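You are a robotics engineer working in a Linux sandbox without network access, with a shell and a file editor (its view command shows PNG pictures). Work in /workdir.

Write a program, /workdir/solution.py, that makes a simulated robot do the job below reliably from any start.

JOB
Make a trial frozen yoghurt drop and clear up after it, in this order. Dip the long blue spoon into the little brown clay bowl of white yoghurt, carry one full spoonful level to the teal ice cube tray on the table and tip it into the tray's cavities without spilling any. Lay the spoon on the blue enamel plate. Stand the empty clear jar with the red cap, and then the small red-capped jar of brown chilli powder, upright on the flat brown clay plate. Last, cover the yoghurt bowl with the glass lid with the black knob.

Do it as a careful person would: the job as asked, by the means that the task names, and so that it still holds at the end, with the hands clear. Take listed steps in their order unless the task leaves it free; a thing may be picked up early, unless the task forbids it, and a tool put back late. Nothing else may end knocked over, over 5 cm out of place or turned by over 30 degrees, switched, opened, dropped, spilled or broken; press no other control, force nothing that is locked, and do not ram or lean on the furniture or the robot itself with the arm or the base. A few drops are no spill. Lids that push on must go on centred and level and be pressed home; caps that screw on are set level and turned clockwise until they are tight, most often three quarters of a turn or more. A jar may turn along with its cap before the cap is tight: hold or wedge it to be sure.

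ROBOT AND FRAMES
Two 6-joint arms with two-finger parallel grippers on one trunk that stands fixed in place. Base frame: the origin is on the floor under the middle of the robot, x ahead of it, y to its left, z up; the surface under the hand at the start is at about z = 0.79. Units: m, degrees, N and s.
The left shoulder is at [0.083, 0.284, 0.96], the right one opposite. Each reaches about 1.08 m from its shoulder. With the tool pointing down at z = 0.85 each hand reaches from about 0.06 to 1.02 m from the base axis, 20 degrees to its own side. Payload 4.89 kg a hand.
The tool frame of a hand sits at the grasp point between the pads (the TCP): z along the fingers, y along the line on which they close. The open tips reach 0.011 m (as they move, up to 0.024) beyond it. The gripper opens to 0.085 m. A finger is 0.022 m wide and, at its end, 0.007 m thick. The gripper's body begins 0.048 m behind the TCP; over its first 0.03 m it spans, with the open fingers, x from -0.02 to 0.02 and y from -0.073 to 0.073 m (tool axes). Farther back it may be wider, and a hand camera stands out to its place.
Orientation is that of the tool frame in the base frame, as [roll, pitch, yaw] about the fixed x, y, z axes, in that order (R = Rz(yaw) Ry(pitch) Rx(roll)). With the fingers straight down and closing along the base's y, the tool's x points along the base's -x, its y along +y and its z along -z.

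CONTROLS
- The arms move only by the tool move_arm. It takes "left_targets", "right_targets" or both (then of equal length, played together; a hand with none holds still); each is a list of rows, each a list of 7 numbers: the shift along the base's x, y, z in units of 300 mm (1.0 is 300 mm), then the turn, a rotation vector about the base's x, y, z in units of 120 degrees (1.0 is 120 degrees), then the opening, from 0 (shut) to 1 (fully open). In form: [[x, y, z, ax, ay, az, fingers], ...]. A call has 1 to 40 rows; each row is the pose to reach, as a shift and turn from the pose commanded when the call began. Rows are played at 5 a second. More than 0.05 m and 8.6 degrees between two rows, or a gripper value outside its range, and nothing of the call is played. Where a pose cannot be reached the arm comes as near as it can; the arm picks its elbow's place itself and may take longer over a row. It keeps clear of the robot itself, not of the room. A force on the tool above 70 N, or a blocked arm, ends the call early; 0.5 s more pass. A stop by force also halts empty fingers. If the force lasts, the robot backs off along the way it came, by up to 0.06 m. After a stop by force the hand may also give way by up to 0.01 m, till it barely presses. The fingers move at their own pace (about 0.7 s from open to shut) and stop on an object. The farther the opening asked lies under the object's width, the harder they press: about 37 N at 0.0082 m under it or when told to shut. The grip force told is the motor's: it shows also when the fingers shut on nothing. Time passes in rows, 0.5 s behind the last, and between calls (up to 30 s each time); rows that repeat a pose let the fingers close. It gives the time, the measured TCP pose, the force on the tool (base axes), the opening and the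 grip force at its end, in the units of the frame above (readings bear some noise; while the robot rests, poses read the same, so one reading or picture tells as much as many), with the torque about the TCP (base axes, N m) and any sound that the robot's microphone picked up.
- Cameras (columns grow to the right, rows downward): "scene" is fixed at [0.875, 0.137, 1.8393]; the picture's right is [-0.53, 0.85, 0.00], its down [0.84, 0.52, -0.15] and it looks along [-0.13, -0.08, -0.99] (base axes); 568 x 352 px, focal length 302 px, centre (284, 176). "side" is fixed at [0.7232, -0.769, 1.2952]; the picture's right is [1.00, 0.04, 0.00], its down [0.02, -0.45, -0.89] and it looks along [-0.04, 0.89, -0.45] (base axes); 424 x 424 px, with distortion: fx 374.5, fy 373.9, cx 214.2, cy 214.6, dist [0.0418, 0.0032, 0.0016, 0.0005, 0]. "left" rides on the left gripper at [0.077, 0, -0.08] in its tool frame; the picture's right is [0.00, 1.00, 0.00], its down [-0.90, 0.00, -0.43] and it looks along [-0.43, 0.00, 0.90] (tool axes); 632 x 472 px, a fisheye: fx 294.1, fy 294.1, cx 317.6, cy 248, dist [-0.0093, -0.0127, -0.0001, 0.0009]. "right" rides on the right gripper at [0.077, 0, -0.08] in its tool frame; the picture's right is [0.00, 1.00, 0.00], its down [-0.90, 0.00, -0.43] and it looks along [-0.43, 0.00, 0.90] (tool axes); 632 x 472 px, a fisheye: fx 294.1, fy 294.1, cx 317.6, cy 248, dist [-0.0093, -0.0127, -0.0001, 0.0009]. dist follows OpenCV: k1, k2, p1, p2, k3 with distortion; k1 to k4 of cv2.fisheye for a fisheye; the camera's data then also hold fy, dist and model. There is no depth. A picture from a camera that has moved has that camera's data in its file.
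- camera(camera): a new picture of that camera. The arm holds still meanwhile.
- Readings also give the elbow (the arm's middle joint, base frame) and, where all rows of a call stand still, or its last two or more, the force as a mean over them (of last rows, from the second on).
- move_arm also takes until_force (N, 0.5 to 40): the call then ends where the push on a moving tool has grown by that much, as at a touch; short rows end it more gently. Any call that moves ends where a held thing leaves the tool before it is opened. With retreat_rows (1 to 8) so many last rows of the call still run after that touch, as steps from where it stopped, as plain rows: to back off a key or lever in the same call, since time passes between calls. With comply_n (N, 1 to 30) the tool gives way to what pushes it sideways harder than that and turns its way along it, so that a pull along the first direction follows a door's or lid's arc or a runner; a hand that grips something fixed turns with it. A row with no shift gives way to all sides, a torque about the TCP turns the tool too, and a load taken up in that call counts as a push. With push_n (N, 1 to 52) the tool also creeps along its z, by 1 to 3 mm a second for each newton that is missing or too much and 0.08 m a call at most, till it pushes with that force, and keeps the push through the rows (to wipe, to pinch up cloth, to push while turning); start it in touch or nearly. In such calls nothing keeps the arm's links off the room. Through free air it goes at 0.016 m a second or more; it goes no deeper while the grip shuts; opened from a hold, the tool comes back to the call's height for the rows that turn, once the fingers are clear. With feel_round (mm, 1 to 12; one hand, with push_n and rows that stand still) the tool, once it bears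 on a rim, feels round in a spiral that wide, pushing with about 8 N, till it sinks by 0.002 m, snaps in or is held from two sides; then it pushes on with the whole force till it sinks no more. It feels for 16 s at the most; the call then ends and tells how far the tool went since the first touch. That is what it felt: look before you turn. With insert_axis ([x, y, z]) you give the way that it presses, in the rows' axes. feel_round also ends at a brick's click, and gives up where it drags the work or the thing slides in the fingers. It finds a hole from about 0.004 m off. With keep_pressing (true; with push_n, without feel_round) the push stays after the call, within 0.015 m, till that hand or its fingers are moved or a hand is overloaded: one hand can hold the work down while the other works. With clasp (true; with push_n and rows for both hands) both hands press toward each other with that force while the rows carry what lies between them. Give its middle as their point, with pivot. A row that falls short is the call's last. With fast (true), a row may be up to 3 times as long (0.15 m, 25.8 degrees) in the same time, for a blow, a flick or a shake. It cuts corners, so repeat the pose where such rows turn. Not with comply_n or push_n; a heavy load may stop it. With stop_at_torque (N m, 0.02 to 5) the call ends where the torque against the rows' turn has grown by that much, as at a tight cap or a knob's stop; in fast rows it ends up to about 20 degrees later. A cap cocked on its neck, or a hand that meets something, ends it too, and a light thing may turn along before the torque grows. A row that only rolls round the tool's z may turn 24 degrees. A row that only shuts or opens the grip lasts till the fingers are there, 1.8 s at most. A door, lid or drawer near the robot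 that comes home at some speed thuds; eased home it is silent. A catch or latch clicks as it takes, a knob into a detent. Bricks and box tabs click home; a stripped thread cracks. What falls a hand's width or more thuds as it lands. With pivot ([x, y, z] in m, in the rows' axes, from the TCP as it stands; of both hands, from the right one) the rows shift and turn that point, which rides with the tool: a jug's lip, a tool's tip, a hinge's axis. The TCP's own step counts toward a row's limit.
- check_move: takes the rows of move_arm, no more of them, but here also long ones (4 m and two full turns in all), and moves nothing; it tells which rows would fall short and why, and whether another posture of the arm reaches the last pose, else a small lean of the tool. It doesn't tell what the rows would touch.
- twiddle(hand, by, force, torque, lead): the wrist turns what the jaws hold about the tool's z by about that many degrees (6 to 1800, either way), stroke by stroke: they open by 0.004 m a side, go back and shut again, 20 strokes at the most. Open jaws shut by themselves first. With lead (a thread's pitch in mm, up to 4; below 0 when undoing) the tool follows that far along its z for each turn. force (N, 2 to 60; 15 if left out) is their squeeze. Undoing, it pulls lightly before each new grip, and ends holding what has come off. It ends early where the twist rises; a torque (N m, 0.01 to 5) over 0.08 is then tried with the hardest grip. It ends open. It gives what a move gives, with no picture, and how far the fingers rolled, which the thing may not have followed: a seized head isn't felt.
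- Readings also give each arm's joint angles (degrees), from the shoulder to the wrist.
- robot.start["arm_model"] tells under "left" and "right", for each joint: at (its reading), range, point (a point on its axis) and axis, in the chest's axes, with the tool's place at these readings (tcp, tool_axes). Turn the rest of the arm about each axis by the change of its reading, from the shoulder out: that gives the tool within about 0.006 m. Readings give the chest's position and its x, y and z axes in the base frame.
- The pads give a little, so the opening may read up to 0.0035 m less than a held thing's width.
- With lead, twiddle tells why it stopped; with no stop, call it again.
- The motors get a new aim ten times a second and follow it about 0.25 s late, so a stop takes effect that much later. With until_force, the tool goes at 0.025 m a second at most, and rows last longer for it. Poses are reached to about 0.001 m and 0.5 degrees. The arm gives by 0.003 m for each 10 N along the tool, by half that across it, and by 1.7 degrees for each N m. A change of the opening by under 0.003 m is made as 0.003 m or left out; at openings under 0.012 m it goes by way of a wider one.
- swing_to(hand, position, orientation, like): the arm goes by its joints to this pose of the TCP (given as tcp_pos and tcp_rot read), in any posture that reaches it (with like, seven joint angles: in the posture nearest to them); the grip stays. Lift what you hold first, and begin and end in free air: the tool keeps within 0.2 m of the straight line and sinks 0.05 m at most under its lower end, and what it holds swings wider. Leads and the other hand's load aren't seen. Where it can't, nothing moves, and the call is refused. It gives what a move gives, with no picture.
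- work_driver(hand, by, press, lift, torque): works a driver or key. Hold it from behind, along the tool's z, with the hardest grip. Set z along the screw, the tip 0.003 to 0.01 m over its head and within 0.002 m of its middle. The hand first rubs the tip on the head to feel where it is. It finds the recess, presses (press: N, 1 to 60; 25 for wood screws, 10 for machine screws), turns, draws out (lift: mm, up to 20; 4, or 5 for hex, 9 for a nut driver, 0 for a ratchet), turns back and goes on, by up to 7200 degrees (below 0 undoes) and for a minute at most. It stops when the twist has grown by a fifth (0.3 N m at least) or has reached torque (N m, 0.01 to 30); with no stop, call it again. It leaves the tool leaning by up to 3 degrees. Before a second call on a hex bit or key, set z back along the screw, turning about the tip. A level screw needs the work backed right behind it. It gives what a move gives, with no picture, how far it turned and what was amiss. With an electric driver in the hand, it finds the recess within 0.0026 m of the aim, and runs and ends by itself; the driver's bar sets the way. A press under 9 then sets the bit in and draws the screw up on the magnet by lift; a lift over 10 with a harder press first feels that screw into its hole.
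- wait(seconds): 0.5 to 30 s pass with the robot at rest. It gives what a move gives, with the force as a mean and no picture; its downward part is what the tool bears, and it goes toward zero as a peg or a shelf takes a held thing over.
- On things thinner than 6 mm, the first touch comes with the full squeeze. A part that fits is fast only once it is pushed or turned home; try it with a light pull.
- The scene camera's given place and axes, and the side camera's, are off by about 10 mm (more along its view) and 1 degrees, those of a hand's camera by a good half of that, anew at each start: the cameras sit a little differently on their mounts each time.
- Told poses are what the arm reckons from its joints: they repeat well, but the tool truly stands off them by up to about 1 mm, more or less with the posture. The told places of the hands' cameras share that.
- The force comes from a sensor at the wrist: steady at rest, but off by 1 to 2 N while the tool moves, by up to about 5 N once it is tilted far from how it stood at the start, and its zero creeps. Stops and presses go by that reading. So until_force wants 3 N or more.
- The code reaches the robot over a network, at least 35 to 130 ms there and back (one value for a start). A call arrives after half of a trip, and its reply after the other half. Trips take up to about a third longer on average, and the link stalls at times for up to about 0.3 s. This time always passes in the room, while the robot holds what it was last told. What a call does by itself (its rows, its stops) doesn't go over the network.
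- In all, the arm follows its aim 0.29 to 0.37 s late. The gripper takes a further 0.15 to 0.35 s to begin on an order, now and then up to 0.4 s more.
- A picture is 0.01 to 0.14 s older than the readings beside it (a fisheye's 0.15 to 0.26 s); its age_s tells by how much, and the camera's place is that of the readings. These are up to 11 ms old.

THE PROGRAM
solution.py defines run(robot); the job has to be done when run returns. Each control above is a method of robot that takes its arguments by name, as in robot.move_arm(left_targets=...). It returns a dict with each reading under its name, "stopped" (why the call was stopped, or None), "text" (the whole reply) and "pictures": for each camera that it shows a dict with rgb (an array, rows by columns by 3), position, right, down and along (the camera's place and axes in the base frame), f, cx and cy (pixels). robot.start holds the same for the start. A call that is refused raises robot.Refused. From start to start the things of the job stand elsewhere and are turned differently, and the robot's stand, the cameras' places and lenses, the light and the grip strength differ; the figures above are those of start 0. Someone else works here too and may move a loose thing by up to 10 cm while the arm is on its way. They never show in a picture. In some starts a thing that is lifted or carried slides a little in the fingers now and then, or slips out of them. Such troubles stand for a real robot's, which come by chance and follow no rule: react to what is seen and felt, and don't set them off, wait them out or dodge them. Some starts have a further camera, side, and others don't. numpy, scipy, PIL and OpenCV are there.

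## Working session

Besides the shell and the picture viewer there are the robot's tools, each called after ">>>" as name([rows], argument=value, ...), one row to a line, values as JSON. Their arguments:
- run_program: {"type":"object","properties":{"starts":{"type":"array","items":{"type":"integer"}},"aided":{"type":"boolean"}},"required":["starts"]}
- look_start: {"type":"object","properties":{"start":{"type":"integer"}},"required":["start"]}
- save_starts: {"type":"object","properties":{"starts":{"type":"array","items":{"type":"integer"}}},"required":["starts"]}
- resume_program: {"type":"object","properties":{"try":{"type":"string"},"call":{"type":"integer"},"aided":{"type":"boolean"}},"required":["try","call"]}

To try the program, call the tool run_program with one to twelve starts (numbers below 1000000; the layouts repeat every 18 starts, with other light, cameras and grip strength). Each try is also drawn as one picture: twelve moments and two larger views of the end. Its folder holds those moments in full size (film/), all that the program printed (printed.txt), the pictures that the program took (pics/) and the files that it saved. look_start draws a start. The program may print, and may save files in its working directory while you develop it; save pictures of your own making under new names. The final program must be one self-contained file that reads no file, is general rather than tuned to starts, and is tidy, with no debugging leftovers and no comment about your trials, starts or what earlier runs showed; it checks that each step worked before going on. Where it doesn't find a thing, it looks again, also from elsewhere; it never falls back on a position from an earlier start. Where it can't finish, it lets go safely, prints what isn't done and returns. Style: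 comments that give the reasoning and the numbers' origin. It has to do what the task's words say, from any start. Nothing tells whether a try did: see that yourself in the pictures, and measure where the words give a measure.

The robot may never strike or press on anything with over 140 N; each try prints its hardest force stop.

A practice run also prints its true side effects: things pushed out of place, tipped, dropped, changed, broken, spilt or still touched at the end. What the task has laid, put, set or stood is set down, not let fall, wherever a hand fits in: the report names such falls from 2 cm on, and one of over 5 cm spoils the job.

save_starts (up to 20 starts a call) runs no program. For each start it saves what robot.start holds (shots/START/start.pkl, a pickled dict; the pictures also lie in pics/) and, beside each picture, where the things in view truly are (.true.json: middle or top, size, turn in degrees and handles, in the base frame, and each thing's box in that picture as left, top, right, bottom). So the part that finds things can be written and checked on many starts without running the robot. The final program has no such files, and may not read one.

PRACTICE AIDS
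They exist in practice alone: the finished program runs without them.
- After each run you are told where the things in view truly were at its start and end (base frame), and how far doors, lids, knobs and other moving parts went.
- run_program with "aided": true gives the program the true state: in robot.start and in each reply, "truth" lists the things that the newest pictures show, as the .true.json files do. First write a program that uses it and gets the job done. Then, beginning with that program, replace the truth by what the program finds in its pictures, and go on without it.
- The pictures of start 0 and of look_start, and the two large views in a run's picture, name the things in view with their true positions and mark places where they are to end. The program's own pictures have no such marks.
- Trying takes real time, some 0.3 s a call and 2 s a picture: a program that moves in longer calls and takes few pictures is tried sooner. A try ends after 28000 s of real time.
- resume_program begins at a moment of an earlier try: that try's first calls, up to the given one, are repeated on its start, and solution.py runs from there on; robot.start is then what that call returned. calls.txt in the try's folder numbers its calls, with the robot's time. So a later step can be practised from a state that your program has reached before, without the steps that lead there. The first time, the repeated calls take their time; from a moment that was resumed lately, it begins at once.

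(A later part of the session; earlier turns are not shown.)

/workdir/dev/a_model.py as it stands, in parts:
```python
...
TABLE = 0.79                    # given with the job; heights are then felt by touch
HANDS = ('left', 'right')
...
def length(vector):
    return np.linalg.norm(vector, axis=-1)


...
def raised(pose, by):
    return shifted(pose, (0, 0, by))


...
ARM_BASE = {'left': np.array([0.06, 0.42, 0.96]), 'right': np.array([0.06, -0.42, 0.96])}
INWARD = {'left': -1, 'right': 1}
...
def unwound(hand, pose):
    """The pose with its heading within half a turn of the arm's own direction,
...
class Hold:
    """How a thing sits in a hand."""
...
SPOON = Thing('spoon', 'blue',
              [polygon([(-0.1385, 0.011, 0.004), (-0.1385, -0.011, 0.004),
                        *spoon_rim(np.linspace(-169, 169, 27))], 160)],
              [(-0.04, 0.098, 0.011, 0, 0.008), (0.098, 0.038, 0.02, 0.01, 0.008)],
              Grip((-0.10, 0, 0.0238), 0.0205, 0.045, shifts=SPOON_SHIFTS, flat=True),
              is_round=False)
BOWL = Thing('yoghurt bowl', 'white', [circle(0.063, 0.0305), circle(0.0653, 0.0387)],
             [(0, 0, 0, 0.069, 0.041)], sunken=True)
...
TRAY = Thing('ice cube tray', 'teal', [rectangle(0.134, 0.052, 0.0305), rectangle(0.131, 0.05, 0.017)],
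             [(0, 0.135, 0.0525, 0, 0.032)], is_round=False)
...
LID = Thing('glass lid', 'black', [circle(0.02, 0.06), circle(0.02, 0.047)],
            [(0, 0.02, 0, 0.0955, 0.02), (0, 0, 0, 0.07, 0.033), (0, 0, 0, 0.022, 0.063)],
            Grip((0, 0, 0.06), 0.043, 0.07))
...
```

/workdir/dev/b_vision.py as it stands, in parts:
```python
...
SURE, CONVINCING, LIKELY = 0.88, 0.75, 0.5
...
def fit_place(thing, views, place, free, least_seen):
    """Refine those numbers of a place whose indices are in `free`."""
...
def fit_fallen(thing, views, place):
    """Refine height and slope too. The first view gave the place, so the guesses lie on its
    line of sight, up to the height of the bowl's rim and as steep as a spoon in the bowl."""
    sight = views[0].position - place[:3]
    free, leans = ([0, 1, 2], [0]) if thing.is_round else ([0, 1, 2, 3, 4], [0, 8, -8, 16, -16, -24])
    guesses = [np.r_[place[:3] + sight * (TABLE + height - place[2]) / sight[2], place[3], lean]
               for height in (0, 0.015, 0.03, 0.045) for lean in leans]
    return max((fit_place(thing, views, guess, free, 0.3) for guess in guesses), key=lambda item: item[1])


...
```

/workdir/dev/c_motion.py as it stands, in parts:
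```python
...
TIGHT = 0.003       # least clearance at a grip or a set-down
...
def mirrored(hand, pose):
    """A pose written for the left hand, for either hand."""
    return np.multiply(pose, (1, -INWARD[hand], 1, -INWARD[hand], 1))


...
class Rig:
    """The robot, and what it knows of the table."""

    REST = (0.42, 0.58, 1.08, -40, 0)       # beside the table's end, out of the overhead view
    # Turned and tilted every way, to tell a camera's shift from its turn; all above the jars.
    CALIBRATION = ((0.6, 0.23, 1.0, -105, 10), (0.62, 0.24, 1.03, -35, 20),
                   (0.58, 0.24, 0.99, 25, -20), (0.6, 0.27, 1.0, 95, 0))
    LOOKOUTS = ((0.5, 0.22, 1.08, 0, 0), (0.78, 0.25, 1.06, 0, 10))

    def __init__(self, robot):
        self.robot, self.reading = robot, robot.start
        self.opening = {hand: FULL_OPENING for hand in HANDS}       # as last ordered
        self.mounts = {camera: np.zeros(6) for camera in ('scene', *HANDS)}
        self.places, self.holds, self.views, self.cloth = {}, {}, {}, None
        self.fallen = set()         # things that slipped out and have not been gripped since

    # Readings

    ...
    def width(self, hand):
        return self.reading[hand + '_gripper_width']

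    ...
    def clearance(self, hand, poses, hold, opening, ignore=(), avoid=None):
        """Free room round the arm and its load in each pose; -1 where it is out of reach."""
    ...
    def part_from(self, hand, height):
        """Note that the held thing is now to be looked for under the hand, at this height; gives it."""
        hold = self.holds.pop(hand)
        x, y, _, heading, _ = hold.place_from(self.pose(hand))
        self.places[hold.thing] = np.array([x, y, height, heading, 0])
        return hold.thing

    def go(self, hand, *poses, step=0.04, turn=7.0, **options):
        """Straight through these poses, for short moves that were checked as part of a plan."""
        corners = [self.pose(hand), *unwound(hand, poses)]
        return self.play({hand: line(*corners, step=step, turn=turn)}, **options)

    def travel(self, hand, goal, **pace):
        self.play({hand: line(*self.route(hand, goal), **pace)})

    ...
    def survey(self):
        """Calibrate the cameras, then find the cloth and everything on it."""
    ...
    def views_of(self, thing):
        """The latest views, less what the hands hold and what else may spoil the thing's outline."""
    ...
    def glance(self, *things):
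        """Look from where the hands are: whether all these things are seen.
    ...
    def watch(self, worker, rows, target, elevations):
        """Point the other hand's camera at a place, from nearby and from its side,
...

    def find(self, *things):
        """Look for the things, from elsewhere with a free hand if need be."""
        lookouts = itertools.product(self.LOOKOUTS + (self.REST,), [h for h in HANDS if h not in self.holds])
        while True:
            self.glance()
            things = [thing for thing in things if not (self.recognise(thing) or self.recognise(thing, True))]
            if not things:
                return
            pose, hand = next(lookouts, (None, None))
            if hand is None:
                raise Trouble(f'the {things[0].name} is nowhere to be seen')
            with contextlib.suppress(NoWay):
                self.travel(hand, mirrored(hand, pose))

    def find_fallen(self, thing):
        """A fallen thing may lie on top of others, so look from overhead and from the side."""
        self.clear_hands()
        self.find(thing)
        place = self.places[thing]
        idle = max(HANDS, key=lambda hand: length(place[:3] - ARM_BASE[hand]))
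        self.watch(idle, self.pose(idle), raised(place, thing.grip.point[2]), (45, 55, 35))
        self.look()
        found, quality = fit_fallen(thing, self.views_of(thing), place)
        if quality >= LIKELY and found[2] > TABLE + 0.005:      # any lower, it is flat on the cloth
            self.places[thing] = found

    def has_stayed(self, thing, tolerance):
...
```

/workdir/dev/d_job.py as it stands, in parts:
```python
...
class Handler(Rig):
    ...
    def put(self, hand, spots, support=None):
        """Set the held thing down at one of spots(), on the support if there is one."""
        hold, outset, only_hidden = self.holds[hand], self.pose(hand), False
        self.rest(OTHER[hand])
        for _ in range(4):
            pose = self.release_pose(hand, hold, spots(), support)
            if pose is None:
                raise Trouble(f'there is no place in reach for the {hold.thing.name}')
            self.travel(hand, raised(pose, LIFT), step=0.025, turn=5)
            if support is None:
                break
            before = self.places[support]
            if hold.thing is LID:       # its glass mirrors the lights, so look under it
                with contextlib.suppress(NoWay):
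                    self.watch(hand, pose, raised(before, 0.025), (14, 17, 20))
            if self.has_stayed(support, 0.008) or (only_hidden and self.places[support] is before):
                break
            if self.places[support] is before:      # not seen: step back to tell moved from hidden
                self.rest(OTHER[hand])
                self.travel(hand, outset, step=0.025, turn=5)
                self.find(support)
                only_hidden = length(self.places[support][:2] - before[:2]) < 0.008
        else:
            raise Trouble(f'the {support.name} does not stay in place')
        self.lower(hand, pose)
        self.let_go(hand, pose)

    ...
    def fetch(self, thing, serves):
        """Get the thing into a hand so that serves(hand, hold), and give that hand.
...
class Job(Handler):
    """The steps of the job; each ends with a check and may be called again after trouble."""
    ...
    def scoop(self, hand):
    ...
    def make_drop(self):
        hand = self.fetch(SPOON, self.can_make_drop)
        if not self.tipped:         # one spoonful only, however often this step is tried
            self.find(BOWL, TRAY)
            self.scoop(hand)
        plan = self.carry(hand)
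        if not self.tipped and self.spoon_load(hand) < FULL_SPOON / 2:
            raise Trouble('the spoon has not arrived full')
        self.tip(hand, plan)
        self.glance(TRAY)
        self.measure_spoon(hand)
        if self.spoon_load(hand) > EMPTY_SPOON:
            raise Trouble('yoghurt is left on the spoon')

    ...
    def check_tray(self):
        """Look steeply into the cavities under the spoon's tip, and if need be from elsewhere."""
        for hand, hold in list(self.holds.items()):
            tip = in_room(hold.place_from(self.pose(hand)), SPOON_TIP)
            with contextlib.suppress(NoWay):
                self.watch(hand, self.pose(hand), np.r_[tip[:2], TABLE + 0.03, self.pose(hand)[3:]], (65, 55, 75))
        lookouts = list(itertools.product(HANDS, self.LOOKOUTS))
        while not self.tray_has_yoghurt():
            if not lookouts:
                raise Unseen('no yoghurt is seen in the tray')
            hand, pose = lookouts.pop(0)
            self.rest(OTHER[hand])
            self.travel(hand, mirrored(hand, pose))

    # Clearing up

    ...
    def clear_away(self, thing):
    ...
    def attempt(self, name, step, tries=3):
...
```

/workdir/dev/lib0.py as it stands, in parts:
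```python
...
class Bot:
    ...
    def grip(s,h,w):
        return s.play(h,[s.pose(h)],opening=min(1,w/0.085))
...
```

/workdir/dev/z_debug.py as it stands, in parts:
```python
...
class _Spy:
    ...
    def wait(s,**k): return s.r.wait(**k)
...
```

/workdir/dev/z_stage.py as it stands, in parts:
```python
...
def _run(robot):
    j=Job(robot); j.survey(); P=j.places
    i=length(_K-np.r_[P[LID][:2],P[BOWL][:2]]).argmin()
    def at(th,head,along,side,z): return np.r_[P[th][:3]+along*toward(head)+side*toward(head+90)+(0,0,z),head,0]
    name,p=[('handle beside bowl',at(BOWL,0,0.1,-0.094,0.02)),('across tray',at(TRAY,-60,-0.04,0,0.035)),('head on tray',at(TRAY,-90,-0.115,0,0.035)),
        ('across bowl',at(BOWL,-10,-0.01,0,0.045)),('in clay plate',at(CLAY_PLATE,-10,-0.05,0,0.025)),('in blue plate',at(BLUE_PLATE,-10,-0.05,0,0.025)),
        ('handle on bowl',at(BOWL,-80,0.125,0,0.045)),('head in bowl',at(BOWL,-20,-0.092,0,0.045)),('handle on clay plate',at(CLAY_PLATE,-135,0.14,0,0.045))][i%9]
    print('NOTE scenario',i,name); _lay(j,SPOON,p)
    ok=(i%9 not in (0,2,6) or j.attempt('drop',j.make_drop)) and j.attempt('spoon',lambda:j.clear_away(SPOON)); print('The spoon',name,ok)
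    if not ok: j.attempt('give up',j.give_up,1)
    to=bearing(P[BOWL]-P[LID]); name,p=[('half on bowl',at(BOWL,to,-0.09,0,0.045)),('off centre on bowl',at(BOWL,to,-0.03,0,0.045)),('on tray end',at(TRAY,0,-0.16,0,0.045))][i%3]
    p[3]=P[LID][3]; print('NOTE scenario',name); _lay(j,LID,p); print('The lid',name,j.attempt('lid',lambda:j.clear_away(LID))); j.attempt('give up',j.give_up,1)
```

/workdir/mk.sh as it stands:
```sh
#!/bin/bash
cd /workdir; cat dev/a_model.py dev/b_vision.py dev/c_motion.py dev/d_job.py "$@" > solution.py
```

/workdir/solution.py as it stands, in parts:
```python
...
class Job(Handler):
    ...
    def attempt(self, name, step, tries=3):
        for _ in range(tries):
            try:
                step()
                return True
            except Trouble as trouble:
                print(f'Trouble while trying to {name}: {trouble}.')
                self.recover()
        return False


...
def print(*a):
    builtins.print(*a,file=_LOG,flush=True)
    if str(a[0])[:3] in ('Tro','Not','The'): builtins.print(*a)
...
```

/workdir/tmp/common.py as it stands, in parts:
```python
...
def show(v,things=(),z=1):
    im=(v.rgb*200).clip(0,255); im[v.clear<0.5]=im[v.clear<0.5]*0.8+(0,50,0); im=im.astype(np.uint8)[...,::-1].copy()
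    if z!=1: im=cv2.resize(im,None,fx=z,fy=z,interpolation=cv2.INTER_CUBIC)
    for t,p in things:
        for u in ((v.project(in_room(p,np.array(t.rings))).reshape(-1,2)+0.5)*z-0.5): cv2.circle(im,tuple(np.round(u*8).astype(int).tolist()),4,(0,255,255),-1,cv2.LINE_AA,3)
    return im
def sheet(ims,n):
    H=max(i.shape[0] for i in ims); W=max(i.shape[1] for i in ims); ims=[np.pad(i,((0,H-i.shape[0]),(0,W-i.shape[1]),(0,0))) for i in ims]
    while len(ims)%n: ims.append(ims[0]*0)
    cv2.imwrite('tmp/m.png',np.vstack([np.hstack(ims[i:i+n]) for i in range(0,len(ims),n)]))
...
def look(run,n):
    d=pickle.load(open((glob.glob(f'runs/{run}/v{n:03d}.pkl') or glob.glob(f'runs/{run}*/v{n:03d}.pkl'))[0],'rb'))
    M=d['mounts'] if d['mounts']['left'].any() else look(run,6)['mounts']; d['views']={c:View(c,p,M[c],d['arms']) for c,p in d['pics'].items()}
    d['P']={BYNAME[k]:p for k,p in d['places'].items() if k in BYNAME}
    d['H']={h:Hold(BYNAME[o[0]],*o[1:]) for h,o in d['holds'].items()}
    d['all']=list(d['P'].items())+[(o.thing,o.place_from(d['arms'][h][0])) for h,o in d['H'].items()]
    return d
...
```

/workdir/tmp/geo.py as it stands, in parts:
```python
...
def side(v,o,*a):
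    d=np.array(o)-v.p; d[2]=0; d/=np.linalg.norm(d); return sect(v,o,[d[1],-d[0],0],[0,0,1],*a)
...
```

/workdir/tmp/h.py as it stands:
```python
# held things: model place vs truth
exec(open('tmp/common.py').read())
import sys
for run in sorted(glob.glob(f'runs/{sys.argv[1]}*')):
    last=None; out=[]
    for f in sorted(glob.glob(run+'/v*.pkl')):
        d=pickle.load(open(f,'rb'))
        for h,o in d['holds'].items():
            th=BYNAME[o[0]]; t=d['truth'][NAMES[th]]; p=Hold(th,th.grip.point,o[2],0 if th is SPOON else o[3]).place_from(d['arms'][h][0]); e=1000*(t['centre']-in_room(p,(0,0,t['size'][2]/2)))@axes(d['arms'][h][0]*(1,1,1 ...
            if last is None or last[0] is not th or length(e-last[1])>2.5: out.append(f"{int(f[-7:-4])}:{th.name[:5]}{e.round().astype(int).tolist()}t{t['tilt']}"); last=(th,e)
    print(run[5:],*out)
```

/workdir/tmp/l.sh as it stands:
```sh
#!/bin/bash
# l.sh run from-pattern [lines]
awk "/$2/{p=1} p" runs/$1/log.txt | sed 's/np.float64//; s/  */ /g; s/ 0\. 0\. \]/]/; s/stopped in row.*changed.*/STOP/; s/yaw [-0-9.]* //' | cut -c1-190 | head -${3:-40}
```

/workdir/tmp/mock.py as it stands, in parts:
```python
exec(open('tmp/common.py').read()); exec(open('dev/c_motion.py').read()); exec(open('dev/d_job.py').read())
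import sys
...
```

```bash
cd /workdir; cp dev_bak3/solution_031.py solution.py; python3 tmp/s.py 032 | sed 's/  */ /g; s/Trouble while trying to//g' | python3 -c "
import sys,re
for l in sys.stdin:
    o=[];last=None
    for p in l.strip().split('; '):
        k=re.sub(r'^\d+:','',p)
        if k!=last and 'load' not in k: o.append(p)
        last=k
    print('; '.join(o)[:900])"; python3 tmp/h.py 032 | cut -c1-330
```

```text
032_start1 MOVED@9 enamel spoon [-9, -54, 0] t0; MOVED@13 enamel spoon [-10, 548, 33] t0; MOVED@23 slow cooker lid [271, 45, 42] t0; 6:NOTE scenario 1 across tray; 13:spoon 17; 14:NOTE fallen spoon [ 0.6498 0.2568 0.8228 -59.4157 0.2638] 0.97 ([0.651, 0.255, 0.826], -60.0, 0, [0.822, 0.829]); 19:NOTE scenario off centre on bowl; 23:glass lid 13; 24:NOTE fallen glass lid [0.6658 0.0339 0.8373 0. 0. ] 0.71 ([0.667, 0.037, 0.863], 141.0, 0, [0.831, 0.894])
032_start13 MOVED@10 enamel spoon [368, 427, 21] t1; MOVED@10 ice cube tray [49, 55, 0] t0; MOVED@18 enamel spoon [-3, -1, 0] t3; MOVED@20 slow cooker lid [256, -32, 42] t0; 6:NOTE scenario 13 in clay plate; 11:NOTE fallen spoon [ 0.8692 0.2081 0.8108 -10.1528 -1.6467] 1.0 ([0.871, 0.208, 0.814], -11.0, 1, [0.807, 0.82]); 16:NOTE scenario off centre on bowl; 20:glass lid 9; 21:NOTE fallen glass lid [ 0.6446 0.0587 0.8318 90. 0. ] 0.93 ([0.645, 0.058, 0.863], 58.0, 0, [0.831, 0.894])
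032_start14 MOVED@10 enamel spoon [200, 108, 20] t3; MOVED@20 slow cooker lid [158, 346, 25] t16; 6:NOTE scenario 14 in blue plate; 11:NOTE fallen spoon [ 0.8695 -0.0304 0.8062 -10.1216 -3.4368] 1.0 ([0.87, -0.031, 0.813], -11.0, 3, [0.804, 0.822]); 12:empty jar unseen; 16:NOTE scenario on tray end; 20:glass lid 17; 21:NOTE fallen glass lid [0.4995 0.3197 0.8131 5. 0. ] 0.89 ([0.506, 0.32, 0.846], 27.0, 16, [0.776, 0.916]); 22:glass lid 6; 23:glass lid 7; 24:glass lid 6
032_start2 MOVED@10 enamel spoon [52, 559, 20] t8; MOVED@11 enamel spoon [20, 6, -1] t8; MOVED@12 enamel spoon [6, 2, 0] t8; MOVED@13 enamel spoon [-5, 7, -1] t8; MOVED@15 enamel spoon [-2, 3, -1] t8; MOVED@17 enamel spoon [28, -531, -17] t0; MOVED@35 slow cooker lid [106, 129, 26] t16; 6:NOTE scenario 2 head on tray; 10:spoon 15; 11:NOTE fallen spoon [ 0.748 0.4659 0.8083 -99.2421 8.0927] 0.97 ([0.749, 0.465, 0.812], -100.0, 8, [0.789, 0.836]); 20:ice cube tray unseen; 23: drop: the ice cube tray is nowhere to be seen.; 24:ice cube tray unseen; 27: drop: the ice cube tray is nowhere to be seen.; 28:ice cube tray unseen; 31: drop: the ice cube tray is nowhere to be seen.; 31:NOTE scenario on tray end; 35:glass lid 12; 36:NOTE fallen glass lid [ 0.5503 0.32 0.8172 135. 0. ] 1.0 ([0.558, 0.321, 0.847], -5.0, 16, [0.783, 0.911]); 37:glass lid 8
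032_start3 MOVED@10 enamel spoon [84, 221, 42] t0; MOVED@20 slow cooker lid [117, 33, 30] t23; 6:NOTE scenario 3 across bowl; 10:spoon 7; 11:NOTE fallen spoon [ 0.6677 0.126 0.83 -10.3946 -0.5169] 1.0 ([0.669, 0.126, 0.835], -10.0, 0, [0.831, 0.838]); 16:NOTE scenario half on bowl; 20:glass lid unseen; 21:glass lid 15; 22:NOTE fallen glass lid [ 0.6198 0.0503 0.8526 40. 0. ] 0.61 ([0.585, 0.094, 0.851], -83.0, 23, [0.778, 0.924]); 23:glass lid 56; 24:glass lid unseen; 31: lid: the glass lid is nowhere to be seen.; 32:glass lid unseen; 38: lid: the glass lid is nowhere to be seen.; 39:glass lid unseen; 45: lid: the glass lid is nowhere to be seen.
032_start6 MOVED@10 enamel spoon [9, 150, 30] t12; MOVED@11 enamel spoon [-3, -69, -8] t9; MOVED@28 slow cooker lid [222, 93, 32] t20; MOVED@33 nut bowl [3, 1, 0] t0; 6:NOTE scenario 6 handle on bowl; 10:spoon 5; 11:NOTE fallen spoon [ 0.6724 -0.037 0.8149 -80.4303 -9.1173] 0.57 ([0.676, -0.058, 0.815], -81.0, 9, [0.79, 0.841]); 12:spoon 5; 24:NOTE scenario half on bowl; 28:glass lid 15; 29:NOTE fallen glass lid [ 0.5574 0.0913 0.8196 60. 0. ] 0.78 ([0.565, 0.093, 0.853], -146.0, 20, [0.777, 0.928]); 30:glass lid 8; 32:glass lid 7; 33:yoghurt bowl 8; 34:yoghurt bowl unseen
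032_start7 MOVED@10 enamel spoon [76, 376, 48] t13; MOVED@20 slow cooker lid [251, -4, 42] t0; 6:NOTE scenario 7 head in bowl; 10:spoon 10; 11:NOTE fallen spoon [ 0.6074 0.1106 0.8363 335.7919 -11.8388] 0.82 ([0.607, 0.111, 0.841], -25.0, 13, [0.806, 0.876]); 16:NOTE scenario off centre on bowl; 20:glass lid 10; 21:NOTE fallen glass lid [ 0.6618 0.0772 0.8315 130. 0. ] 0.81 ([0.661, 0.077, 0.863], 162.0, 0, [0.831, 0.894]); 25:yoghurt bowl unseen; 29: lid: the yoghurt bowl is nowhere to be seen.; 30:yoghurt bowl unseen; 33: lid: the yoghurt bowl is nowhere to be seen.; 34:yoghurt bowl unseen; 37: lid: the yoghurt bowl is nowhere to be seen.
032_start8 MOVED@10 enamel spoon [230, 210, 17] t7; MOVED@20 slow cooker lid [136, 140, 25] t17; 6:NOTE scenario 8 handle on clay plate; 10:spoon 5; 11:NOTE fallen spoon [ 0.8238 0.1037 0.8066 -134.4367 -6.9138] 0.94 ([0.822, 0.102, 0.81], -135.0, 7, [0.79, 0.83]); 16:NOTE scenario on tray end; 20:glass lid unseen; 21:glass lid 8; 22:NOTE fallen glass lid [ 0.4938 0.3178 0.8201 100. 0. ] 0.64 ([0.506, 0.319, 0.846], -39.0, 17, [0.773, 0.919]); 23:glass lid 12; 24:glass lid 9; 25:glass lid 11
032_start9 MOVED@10 enamel spoon [-35, 34, 0] t0; MOVED@10 nut bowl [1, 13, 0] t0; MOVED@15 enamel spoon [15, 5, 0] t0; MOVED@32 slow cooker lid [125, -141, 31] t20; 6:NOTE scenario 9 handle beside bowl; 11:NOTE fallen spoon [ 0.6339 -0.153 0.79 -0.2141 0. ] 0.99 ([0.635, -0.155, 0.793], 0.0, 0, [0.79, 0.797]); 27:NOTE scenario half on bowl; 28:glass lid unseen; 32:glass lid 8; 33:NOTE fallen glass lid [ 0.4682 0.0354 0.8184 110. 0. ] 0.91 ([0.472, 0.029, 0.852], -33.0, 20, [0.775, 0.929]); 34:glass lid 7; 36:glass lid 8
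032_start1 18:spoon[1, -1, 6]t0 28:glass[3, -1, -6]t0
032_start13 15:spoon[-1, 0, 6]t0 25:glass[2, -1, -1]t0
032_start14 15:spoon[-1, 0, 10]t2 25:glass[6, 1, 0]t14
032_start2 20:spoon[-25, 0, -1]t0 40:glass[7, 0, -2]t16
032_start3 15:spoon[0, 1, 8]t1
032_start6 15:spoon[3, 0, 4]t9 17:spoon[0, 0, -4]t34 18:spoon[2, -1, -3]t1 19:spoon[3, 0, -11]t4 20:spoon[-2, 0, -11]t28 21:spoon[4, 0, -17]t3 23:spoon[5, 0, -20]t2 33:glass[4, 6, -4]t18
032_start7 15:spoon[-5, 0, 8]t3 25:glass[0, 0, 0]t0
032_start8 15:spoon[2, 0, 7]t0 26:glass[9, 2, -5]t16
032_start9 18:spoon[0, 0, -1]t0 37:glass[4, -2, 1]t14
```

```bash
cd /workdir; python3 - <<'EOF'
exec(open('tmp/common.py').read())
ims=[]
for run,n,c in (('032_start2',23,'scene'),('032_start7',28,'scene'),('032_start3',22,'left'),('032_start2',15,'left')):
    d=look(run,n); ims.append(show(d['views'][c],[x for x in d['all'] if x[0] in (SPOON,LID)]))
sheet(ims,2)
EOF
tmp/l.sh 032_start2 "NOTE fallen spoon" 62 | cut -c1-150
```

```text
NOTE fallen spoon [ 0.748 0.4659 0.8083 -99.2421 8.0927] 0.97 ([0.749, 0.465, 0.812], -100.0, 8, [0.789, 0.836])
 look 12
 see spoon True [ 0.7554 0.4678 0.8083 -102.4281 8.0927] [0.97] err [0.4 0.8] tilt 8 z [0.788, 0.835]
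 t 101.8 left 16 [0.7584, 0.481, 0.9013] [-179.6, 7.9, 77.8] F [-0.1, -0.2, -0.1] T [0.01, -0.02, -0.01] w 0.0448 0.0 
 look 13
 see spoon True [ 0.7505 0.4743 0.8083 -105.4687 8.0927] [1.0] err [0.5 0.3] tilt 8 z [0.787, 0.834]
 look 14
 see spoon True [ 0.7491 0.476 0.8083 -106.2886 8.0927] [0.99] err [ 0.1 -0. ] tilt 8 z [0.787, 0.834]
 t 106.5 left 2 [0.7525, 0.4886, 0.901] [179.6, 8.2, 73.7] F [0.6, -0.9, -0.5] T [0.11, 0.07, -0.01] w 0.0448 0.1 
 look 15
 see spoon True [ 0.7474 0.4797 0.8083 -107.6354 8.0927] [0.99] err [0.4 0.7] tilt 8 z [0.787, 0.834]
close_on left
 t 109.1 left 1 [0.7509, 0.4908, 0.8868] [-179.9, 8.0, 72.6] F [0.2, 0.0, 0.0] T [-0.02, 0.01, -0.01] w 0.0448 0.1 
 t 112.1 left 11 [0.7485, 0.4832, 0.8363] [-179.8, 8.0, 72.1] F [0.4, -0.5, 0.1] T [0.05, 0.06, -0.01] w 0.0448 0.2 
 look 16
 see spoon True [ 0.747 0.4812 0.8083 -108.1016 8.0927] [0.98] err [-0. 1.2] tilt 8 z [0.787, 0.833]
 t 116.6 left 10 [0.7482, 0.4826, 0.8217] [-179.9, 8.0, 72.1] F [0.1, 0.1, 0.0] T [-0.02, 0.01, 0.0] w 0.0448 0.0 
 t 117.5 left 1 [0.7489, 0.4833, 0.8244] [179.6, 8.2, 72.5] F [0.0, -0.2, -0.7] T [0.0, 0.0, -0.01] w 0.0448 0.0 
 t 119.3 left 2 [0.749, 0.4834, 0.8244] [179.6, 8.2, 72.5] F [-0.1, -0.3, -0.7] T [0.02, -0.06, -0.01] w 0.0189 37.9 
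 t 120.9 left 4 [0.7483, 0.4832, 0.8646] [-179.8, 8.4, 72.6] F [0.1, 0.0, -1.5] T [0.0, 0.01, -0.02] w 0.0189 38.0 
put_aside left
put left
 t 127.4 left 26 [0.7747, -0.0505, 0.8467] [179.9, -0.1, 90.1] F [0.3, 0.0, -0.6] T [0.04, 0.05, 0.0] w 0.0185 37.6 
 t 130.0 left 9 [0.7754, -0.0493, 0.8139] [179.9, -0.1, 90.1] F [0.1, -0.3, -1.1] T [0.07, 0.01, 0.0] w 0.0185 38.0 
 t 131.5 left 16 [0.7753, -0.0495, 0.8138] [179.9, -0.1, 90.1] F [0.3, -0.3, 0.3] T [0.07, 0.01, 0.01] w 0.0185 38.0 STOP
let_go left
 t 133.1 left 2 [0.7753, -0.0495, 0.8139] [179.9, -0.1, 90.1] F [0.3, 0.0, 0.2] T [0.01, 0.04, 0.0] w 0.0451 0.0 
 t 134.9 left 5 [0.7747, -0.0502, 0.8763] [-179.5, 0.1, 90.1] F [0.2, -0.3, -0.3] T [0.05, 0.02, -0.01] w 0.0451 0.2 
pick spoon
 look 17
 see spoon True [ 0.7753 -0.0508 0.79 -89.8906 0. ] [1.0] err [0.3 0.2] tilt 0 z [0.79, 0.797]
 t 138.3 left 3 [0.7755, 0.0245, 0.8837] [179.8, 0.1, 90.1] F [0.6, 0.0, -0.2] T [0.0, 0.08, 0.0] w 0.0451 0.1 
 look 18
 see spoon True [ 0.7755 -0.0508 0.79 -89.8547 0. ] [1.0] err [0.5 0.2] tilt 0 z [0.79, 0.797]
close_on left
 t 141.0 left 1 [0.7756, 0.0245, 0.8692] [179.8, 0.0, 90.1] F [0.4, -0.3, 0.1] T [0.04, 0.05, 0.0] w 0.0451 0.1 
 t 144.0 left 11 [0.7754, 0.0242, 0.8188] [179.8, -0.1, 90.1] F [0.4, 0.1, 0.4] T [-0.02, 0.04, 0.01] w 0.0451 0.1 
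 look 19
 see spoon True [ 0.7755 -0.0508 0.79 -89.8349 0. ] [0.98] err [0.5 0.2] tilt 0 z [0.79, 0.797]
 t 148.1 left 10 [0.7761, 0.0242, 0.8114] [-179.8, 0.0, 90.1] F [0.5, -0.1, 0.5] T [0.02, 0.07, 0.0] w 0.0451 0.0 STOP
 t 149.1 left 1 [0.7746, 0.024, 0.8144] [-179.7, 0.1, 90.1] F [0.4, 0.2, -0.6] T [-0.04, 0.06, 0.0] w 0.0451 0.2 
 t 150.8 left 2 [0.7747, 0.024, 0.8145] [-179.7, 0.1, 90.1] F [0.6, -0.1, -0.7] T [0.02, 0.09, 0.0] w 0.0185 37.9 
 t 152.4 left 4 [0.774, 0.0242, 0.8544] [179.9, 0.1, 90.1] F [0.3, -0.4, -1.4] T [0.13, 0.04, -0.01] w 0.0185 37.8 
 look 20
 see yoghurt bowl True [0.6827 0.0988 0.79] [1.0] err [-2.3 -1.2] tilt 0 z [0.79, 0.831]
 see ice cube tray False [0.7212 0.3216 0.79 0.3946 0. ] [0.0] err [1.2 1.6] tilt 0 z [0.79, 0.822]
 see ice cube tray False [0.7212 0.3216 0.79 0.3946 0. ] [0.0] err [1.2 1.6] tilt 0 z [0.79, 0.822]
 t 161.0 right 10 [0.5, -0.2202, 1.0796] [-179.9, 0.2, 180.0] F [-0.5, -0.4, -0.1] T [0.04, -0.08, 0.0] w 0.0851 0.0 
 look 21
 see ice cube tray False [0.7212 0.3216 0.79 0.3946 0. ] [0.0, 0.0, 0.0, 0.0] err [1.2 1.6] tilt 0 z [0.79, 0.822]
 see ice cube tray False [0.7212 0.3216 0.79 0.3946 0. ] [0.0, 0.0, 0.0, 0.0] err [1.2 1.6] tilt 0 z [0.79, 0.822]
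 t 169.3 right 9 [0.7806, -0.2497, 1.0607] [180.0, 9.7, -180.0] F [-0.6, -0.1, 0.0] T [0.03, -0.07, 0.02] w 0.0851 0.0 
 look 22
 see ice cube tray False [0.7212 0.3216 0.79 0.3946 0. ] [0.0] err [1.2 1.6] tilt 0 z [0.79, 0.822]
 see ice cube tray False [0.7212 0.3216 0.79 0.3946 0. ] [0.0] err [1.2 1.6] tilt 0 z [0.79, 0.822]
 t 178.9 right 14 [0.4195, -0.5798, 1.0792] [180.0, 0.4, -140.0] F [-0.2, 0.1, -0.6] T [-0.01, -0.01, -0.03] w 0.0851 0.0 
 look 23
 see ice cube tray False [0.7212 0.3216 0.79 0.3946 0. ] [0.0] err [1.2 1.6] tilt 0 z [0.79, 0.822]
 see ice cube tray False [0.7212 0.3216 0.79 0.3946 0. ] [0.0] err [1.2 1.6] tilt 0 z [0.79, 0.822]
Trouble while trying to drop: the ice cube tray is nowhere to be seen.
 t 185.9 right 1 [0.4199, -0.58, 1.0793] [180.0, 0.2, -140.1] F [-0.2, 0.6, -0.3] T [-0.07, -0.02, -0.02] w 0.0851 0.1 
 t 187.2 right 2 [0.4198, -0.58, 1.0793] [180.0, 0.2, -140.1] F [-0.5, 0.4, -0.6] T [-0.06, -0.06, -0.01] w 0.0851 0.1 
```

View /workdir/tmp/m.png

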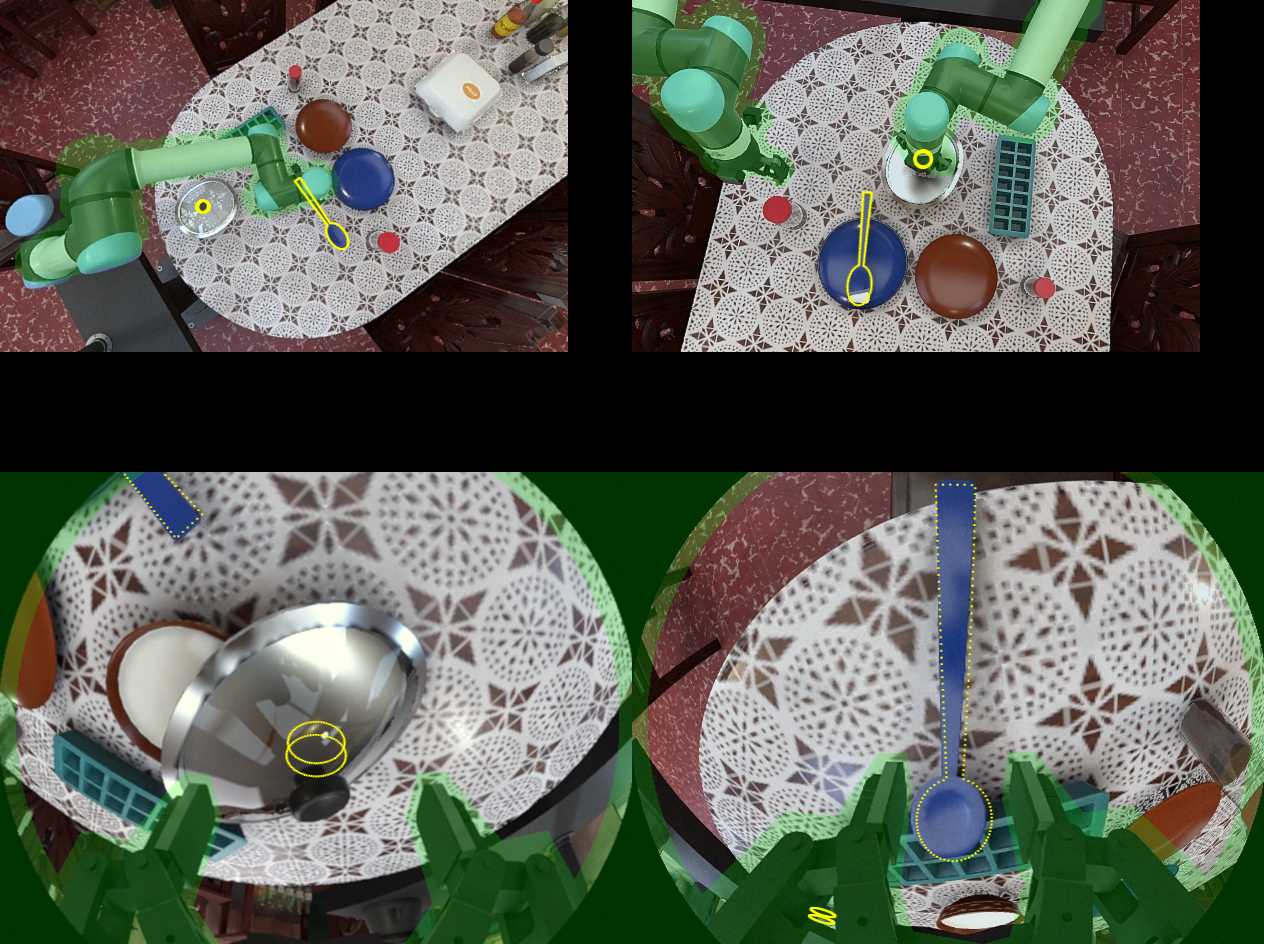

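```bash
cd /workdir; grep -c "def viewpoints" dev/c_motion.py; python3 - <<'EOF'
def sub(f,a,b):
    s=open(f).read(); assert s.count(a)==1,(f,a,s.count(a)); open(f,'w').write(s.replace(a,b))
d='dev/d_job.py'; c='dev/c_motion.py'; b='dev/b_vision.py'
sub(c,'''    LOOKOUTS = ((0.5, 0.22, 1.08, 0, 0), (0.78, 0.25, 1.06, 0, 10))
''','''    LOOKOUTS = ((0.5, 0.22, 1.08, 0, 0), (0.78, 0.25, 1.06, 0, 10))
    SIDINGS = ((0.4, 0.0), (0.5, 0.33))     # over the table's near end, where an arm hides little
''')
sub(c,'''    def find(self, *things):
        """Look for the things, from elsewhere with a free hand if need be."""
        lookouts = itertools.product(self.LOOKOUTS + (self.REST,), [h for h in HANDS if h not in self.holds])
''','''    def viewpoints(self):
        """Moves (hand, pose) that may bring a hidden thing into view: the free hands look
        from elsewhere, then a loaded one moves aside, high enough to clear the lid's knob."""
        for pose in (*self.LOOKOUTS, self.REST):
            yield from ((hand, mirrored(hand, pose)) for hand in HANDS if hand not in self.holds)
        for (hand, hold), (x, y) in itertools.product(self.holds.items(), self.SIDINGS):
            pose = unwound(hand, [x, -INWARD[hand] * y, TABLE + 0.11 + hold.point[2], *self.pose(hand)[3:]])
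            if self.clearance(hand, pose, hold, self.width(hand))[0] > TIGHT:
                yield hand, pose

    def find(self, *things):
        """Look for the things, from elsewhere if need be."""
        viewpoints = self.viewpoints()
''')
sub(c,'''            pose, hand = next(lookouts, (None, None))
''','''            hand, pose = next(viewpoints, (None, None))
''')
sub(c,'''                self.travel(hand, mirrored(hand, pose))

    def find_fallen''','''                self.travel(hand, pose, **(GENTLY if hand in self.holds else {}))

    def find_fallen''')
sub(c,'''SAG = 5 ''','''GENTLY = {'step': 0.025, 'turn': 5}     # a row with a load: half of what move_arm allows
SAG = 5 ''')
s=open(d).read(); print(s.count('step=0.025, turn=5')); open(d,'w').write(s.replace('step=0.025, turn=5','**GENTLY'))
sub(c,'''        """A fallen thing may lie on top of others, so look from overhead and from the side."""
''','''        """A fallen thing may lie on top of others, so look from overhead and from the side:
        with the nearer hand, and in doubt with the other one too."""
''')
sub(c,'''        idle = max(HANDS, key=lambda hand: length(place[:3] - ARM_BASE[hand]))
        self.watch(idle, self.pose(idle), raised(place, thing.grip.point[2]), (45, 55, 35))
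        self.look()
        found, quality = fit_fallen(thing, self.views_of(thing), place)
''','''        for idle in sorted(HANDS, key=lambda hand: -length(place[:3] - ARM_BASE[hand])):
            with contextlib.suppress(NoWay):
                self.watch(idle, self.pose(idle), raised(place, thing.grip.point[2] + 0.02), (45, 55, 35))
            self.look()
            found, quality = fit_fallen(thing, self.views_of(thing), place)
            if quality >= CONVINCING:
                break
''')
sub(b,'''    return max((fit_place(thing, views, guess, free, 0.3) for guess in guesses), key=lambda item: item[1])
''','''    fits = (fit_place(thing, views, guess, free, 0.3) for guess in guesses)
    return max(((found, quality * (found[2] < TABLE + 0.055)) for found, quality in fits), key=lambda item: item[1])
''')
sub(d,'''            self.find(BOWL, TRAY)
            self.scoop(hand)''','''            self.glance(BOWL, TRAY)
            self.scoop(hand)''')
sub(c,'''        if quality >= LIKELY and found[2] > TABLE + 0.005:      # any lower, it is flat on the cloth
            self.places[thing] = found
''','''        if quality >= LIKELY:       # heights are good to 5 mm, so below that it is flat on the cloth
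            self.places[thing] = found if found[2] > TABLE + 0.005 else np.r_[found[:2], TABLE, found[3], 0]
''')
# the staged test also exercises the search with a loaded hand
sub('dev/z_stage.py',"    ok=(i%9","    if i==2: j.attempt('search',lambda:(j.fetch(SPOON,j.can_make_drop),j.find(BOWL,TRAY)))\n    ok=(i%9")
sub('dev/z_stage.py',"('head in bowl',at(BOWL,-20,-0.092,0,0.045))","('handle beside lid',at(LID,-90,0.1,0.135,0.02))")
EOF
(python3 tmp/mock.py "[0,100]" "range(18)" > tmp/a.txt 2>&1 &  python3 tmp/mock.py "[1,102]" "range(18)" > tmp/b.txt 2>&1; wait); cat tmp/a.txt tmp/b.txt | grep -c "job is done"; grep -h -E "Trouble|Error|Not done" tmp/a.txt tmp/b.txt | cut -c1-200
./mk.sh dev/z_debug.py dev/z_dry.py dev/z_stage.py; python3 -c "import solution" && echo built
```

```text
0
4
72
built
```

>>> run_program(starts=[2,3,7,9,12,15], aided=true)

```text
start 2: the program ran to its end; ended at 370 s after 278 calls; force stops 0; side effects: none; picture: runs/033_start2/film.png
truly, at the start (base frame, m): enamel spoon middle [0.677, -0.1, 0.793], turned 172.0 degrees; nut bowl middle [0.685, 0.1, 0.811], turned 51.0 degrees; ice cube tray middle [0.72, 0.32, 0.806], turned 0.0 degrees; enamel plate middle [0.97, -0.04, 0.801], turned -90.0 degrees; small jar middle [0.88, -0.24, 0.854], turned -90.0 degrees; clay plate middle [0.97, 0.2, 0.801], turned -90.0 degrees; chilli powder jar middle [0.97, 0.39, 0.844], turned -90.0 degrees; slow cooker lid middle [0.452, 0.192, 0.821], turned 2.0 degrees; small jar cap middle [0.88, -0.24, 0.929], turned -90.0 degrees; chilli powder jar cap middle [0.97, 0.39, 0.909], turned -90.0 degrees
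truly, at the end (base frame, m): enamel spoon middle [0.932, -0.011, 0.813], turned -36.0 degrees; nut bowl middle [0.685, 0.1, 0.811], turned 50.0 degrees; ice cube tray middle [0.72, 0.32, 0.806], turned 0.0 degrees; enamel plate middle [0.969, -0.04, 0.801], turned -91.0 degrees; small jar middle [0.88, -0.24, 0.854], turned -90.0 degrees; clay plate middle [0.97, 0.2, 0.801], turned -90.0 degrees; chilli powder jar middle [0.97, 0.39, 0.844], turned -90.0 degrees; slow cooker lid middle [0.686, 0.097, 0.863], turned -35.0 degrees
The spoon head on tray True
The lid on tray end True
tilts {'enamel spoon': 3}

start 3: the program ran to its end; ended at 212 s after 171 calls; force stops 0; side effects: none; picture: runs/033_start3/film.png
truly, at the start (base frame, m): enamel spoon middle [0.585, -0.095, 0.793], turned 5.0 degrees; nut bowl middle [0.68, 0.122, 0.811], turned -23.0 degrees; ice cube tray middle [0.67, 0.32, 0.806], turned 0.0 degrees; enamel plate middle [0.92, -0.04, 0.801], turned -90.0 degrees; small jar middle [0.83, -0.24, 0.854], turned -90.0 degrees; clay plate middle [0.92, 0.2, 0.801], turned -90.0 degrees; chilli powder jar middle [0.92, 0.39, 0.844], turned -90.0 degrees; slow cooker lid middle [0.468, 0.061, 0.821], turned -91.0 degrees; small jar cap middle [0.83, -0.24, 0.929], turned -90.0 degrees; chilli powder jar cap middle [0.92, 0.39, 0.909], turned -90.0 degrees
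truly, at the end (base frame, m): enamel spoon middle [0.869, -0.025, 0.813], turned -16.0 degrees; nut bowl middle [0.683, 0.123, 0.811], turned -23.0 degrees; ice cube tray middle [0.67, 0.32, 0.806], turned 0.0 degrees; enamel plate middle [0.92, -0.04, 0.801], turned -90.0 degrees; small jar middle [0.83, -0.24, 0.854], turned -90.0 degrees; clay plate middle [0.92, 0.2, 0.801], turned -90.0 degrees; chilli powder jar middle [0.92, 0.39, 0.844], turned -90.0 degrees; slow cooker lid middle [0.687, 0.125, 0.863], turned -72.0 degrees
The spoon across bowl True
The lid half on bowl True
tilts {'enamel spoon': 4}

start 7: the program ran to its end; ended at 215 s after 161 calls; force stops 0; side effects: none; picture: runs/033_start7/film.png
truly, at the start (base frame, m): enamel spoon middle [0.531, -0.266, 0.793], turned -92.0 degrees; nut bowl middle [0.691, 0.075, 0.811], turned -50.0 degrees; ice cube tray middle [0.67, 0.32, 0.806], turned 0.0 degrees; enamel plate middle [0.92, -0.04, 0.801], turned -90.0 degrees; small jar middle [0.83, -0.24, 0.854], turned -90.0 degrees; clay plate middle [0.92, 0.2, 0.801], turned -90.0 degrees; chilli powder jar middle [0.92, 0.39, 0.844], turned -90.0 degrees; slow cooker lid middle [0.41, 0.081, 0.821], turned 127.0 degrees; chilli powder jar cap middle [0.92, 0.39, 0.909], turned -90.0 degrees; small jar cap middle [0.83, -0.24, 0.929], turned -90.0 degrees
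truly, at the end (base frame, m): enamel spoon middle [0.876, -0.062, 0.813], turned 25.0 degrees; nut bowl middle [0.691, 0.075, 0.811], turned -50.0 degrees; ice cube tray middle [0.67, 0.32, 0.806], turned 0.0 degrees; enamel plate middle [0.92, -0.04, 0.801], turned -90.0 degrees; small jar middle [0.83, -0.24, 0.854], turned -90.0 degrees; clay plate middle [0.92, 0.2, 0.801], turned -90.0 degrees; chilli powder jar middle [0.92, 0.39, 0.844], turned -90.0 degrees; slow cooker lid middle [0.691, 0.077, 0.863], turned 165.0 degrees
The spoon handle beside lid True
The lid off centre on bowl True
tilts {'enamel spoon': 2}

start 9: the program ran to its end; ended at 306 s after 235 calls; force stops 0; side effects: none; picture: runs/033_start9/film.png
truly, at the start (base frame, m): enamel spoon middle [0.67, -0.189, 0.793], turned -90.0 degrees; nut bowl middle [0.532, -0.06, 0.811], turned 146.0 degrees; ice cube tray middle [0.67, 0.27, 0.806], turned 0.0 degrees; enamel plate middle [0.92, -0.09, 0.801], turned -90.0 degrees; small jar middle [0.83, -0.29, 0.854], turned -90.0 degrees; clay plate middle [0.92, 0.15, 0.801], turned -90.0 degrees; chilli powder jar middle [0.92, 0.34, 0.844], turned -90.0 degrees; slow cooker lid middle [0.347, 0.17, 0.821], turned -175.0 degrees; chilli powder jar cap middle [0.92, 0.34, 0.909], turned -90.0 degrees; small jar cap middle [0.83, -0.29, 0.929], turned -90.0 degrees
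truly, at the end (base frame, m): enamel spoon middle [0.884, -0.07, 0.814], turned -30.0 degrees; nut bowl middle [0.533, -0.047, 0.811], turned 146.0 degrees; ice cube tray middle [0.67, 0.27, 0.806], turned 0.0 degrees; enamel plate middle [0.92, -0.09, 0.801], turned -90.0 degrees; small jar middle [0.83, -0.29, 0.854], turned -90.0 degrees; clay plate middle [0.92, 0.15, 0.801], turned -90.0 degrees; chilli powder jar middle [0.92, 0.34, 0.844], turned -90.0 degrees; slow cooker lid middle [0.534, -0.047, 0.863], turned -24.0 degrees
The spoon handle beside bowl True
The lid half on bowl True
tilts {'enamel spoon': 3}

start 12: the program ran to its end; ended at 223 s after 161 calls; force stops 0; side effects: none; picture: runs/033_start12/film.png
truly, at the start (base frame, m): enamel spoon middle [0.67, -0.139, 0.793], turned -90.0 degrees; nut bowl middle [0.673, 0.156, 0.811], turned 23.0 degrees; ice cube tray middle [0.67, 0.32, 0.806], turned 0.0 degrees; enamel plate middle [0.92, -0.04, 0.801], turned -90.0 degrees; small jar middle [0.83, -0.24, 0.854], turned -90.0 degrees; clay plate middle [0.92, 0.2, 0.801], turned -90.0 degrees; chilli powder jar middle [0.92, 0.39, 0.844], turned -90.0 degrees; slow cooker lid middle [0.406, 0.001, 0.821], turned 20.0 degrees; small jar cap middle [0.83, -0.24, 0.929], turned -90.0 degrees
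truly, at the end (base frame, m): enamel spoon middle [0.886, -0.021, 0.814], turned -30.0 degrees; nut bowl middle [0.677, 0.157, 0.811], turned 22.0 degrees; ice cube tray middle [0.67, 0.32, 0.806], turned 0.0 degrees; enamel plate middle [0.92, -0.04, 0.801], turned -90.0 degrees; small jar middle [0.83, -0.24, 0.854], turned -90.0 degrees; clay plate middle [0.92, 0.2, 0.801], turned -90.0 degrees; chilli powder jar middle [0.92, 0.39, 0.844], turned -90.0 degrees; slow cooker lid middle [0.676, 0.158, 0.863], turned 20.0 degrees
The spoon across bowl True
The lid half on bowl True
tilts {'enamel spoon': 3}

start 15: the program ran to its end; ended at 269 s after 204 calls; force stops 0; side effects: none; picture: runs/033_start15/film.png
truly, at the start (base frame, m): enamel spoon middle [0.546, -0.118, 0.793], turned 2.0 degrees; nut bowl middle [0.689, 0.163, 0.811], turned -173.0 degrees; ice cube tray middle [0.72, 0.32, 0.806], turned 0.0 degrees; enamel plate middle [0.97, -0.04, 0.801], turned -90.0 degrees; small jar middle [0.88, -0.24, 0.854], turned -90.0 degrees; clay plate middle [0.97, 0.2, 0.801], turned -90.0 degrees; chilli powder jar middle [0.97, 0.39, 0.844], turned -90.0 degrees; slow cooker lid middle [0.461, 0.12, 0.821], turned -9.0 degrees; small jar cap middle [0.88, -0.24, 0.929], turned -90.0 degrees
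truly, at the end (base frame, m): enamel spoon middle [0.938, -0.026, 0.815], turned -25.0 degrees; nut bowl middle [0.689, 0.163, 0.811], turned -174.0 degrees; ice cube tray middle [0.72, 0.32, 0.806], turned 0.0 degrees; enamel plate middle [0.97, -0.04, 0.801], turned -90.0 degrees; small jar middle [0.88, -0.24, 0.854], turned -90.0 degrees; clay plate middle [0.97, 0.2, 0.801], turned -90.0 degrees; chilli powder jar middle [0.97, 0.39, 0.844], turned -90.0 degrees; slow cooker lid middle [0.69, 0.166, 0.863], turned -7.0 degrees
The spoon handle on bowl True
The lid half on bowl True
tilts {'enamel spoon': 1}
```

```bash
cd /workdir; cat > dev/z_51.py <<'EOF'

def _run(robot):
    j=Job(robot); j.reading=robot.wait(seconds=0.5)
    j.holds['left']=Hold(SPOON,SPOON.grip.point,0,0); j.part_from('left',TABLE); guess=j.places.pop(SPOON)
    for h in HANDS: j.go(h,raised(j.pose(h),0.06))
    global THINGS
    THINGS=tuple(t for t in THINGS if t is not SPOON); j.survey()
    j.places[SPOON]=guess; j.fallen.add(SPOON); j.tipped=True
    print('The rest', j.attempt('drop',j.make_drop) and j.attempt('tray',j.check_tray) and j.attempt('spoon',lambda:j.clear_away(SPOON)))
    j.attempt('give up',j.give_up,1)
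EOF
./mk.sh dev/z_debug.py dev/z_51.py; python3 -c "import solution" && echo built
```

```text
built
```

>>> resume_program(try="030_start51", call=79, aided=true)

```text
start 51: the program ran to its end; ended at 360 s after 141 calls; force stops 0; side effects: spilled 9 ml or g; spilled 9 ml, and the words allow no drop; something was spilt; picture: runs/034_start51/film.png
truly, at the start (base frame, m): enamel spoon middle [0.547, -0.118, 0.793], turned 2.0 degrees; nut bowl middle [0.689, 0.163, 0.811], turned -173.0 degrees; ice cube tray middle [0.72, 0.32, 0.806], turned 0.0 degrees; enamel plate middle [0.97, -0.04, 0.801], turned -90.0 degrees; small jar middle [0.88, -0.24, 0.854], turned -90.0 degrees; clay plate middle [0.97, 0.2, 0.801], turned -90.0 degrees; chilli powder jar middle [0.97, 0.39, 0.844], turned -90.0 degrees; slow cooker lid middle [0.461, 0.12, 0.821], turned -9.0 degrees; small jar cap middle [0.88, -0.24, 0.929], turned -90.0 degrees
truly, at the end (base frame, m): enamel spoon middle [0.604, 0.456, 0.811], turned -65.0 degrees; nut bowl middle [0.689, 0.163, 0.811], turned -173.0 degrees; ice cube tray middle [0.72, 0.322, 0.806], turned 0.0 degrees; enamel plate middle [0.97, -0.04, 0.801], turned -90.0 degrees; small jar middle [0.88, -0.24, 0.854], turned -90.0 degrees; clay plate middle [0.97, 0.2, 0.801], turned -90.0 degrees; chilli powder jar middle [0.97, 0.39, 0.844], turned -90.0 degrees; slow cooker lid middle [0.461, 0.12, 0.821], turned -9.0 degrees
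Trouble while trying to drop: the spoon is nowhere to be seen.
Trouble while trying to drop: the spoon is nowhere to be seen.
Trouble while trying to drop: the spoon is nowhere to be seen.
The rest False
tilts {'enamel spoon': 10}
```

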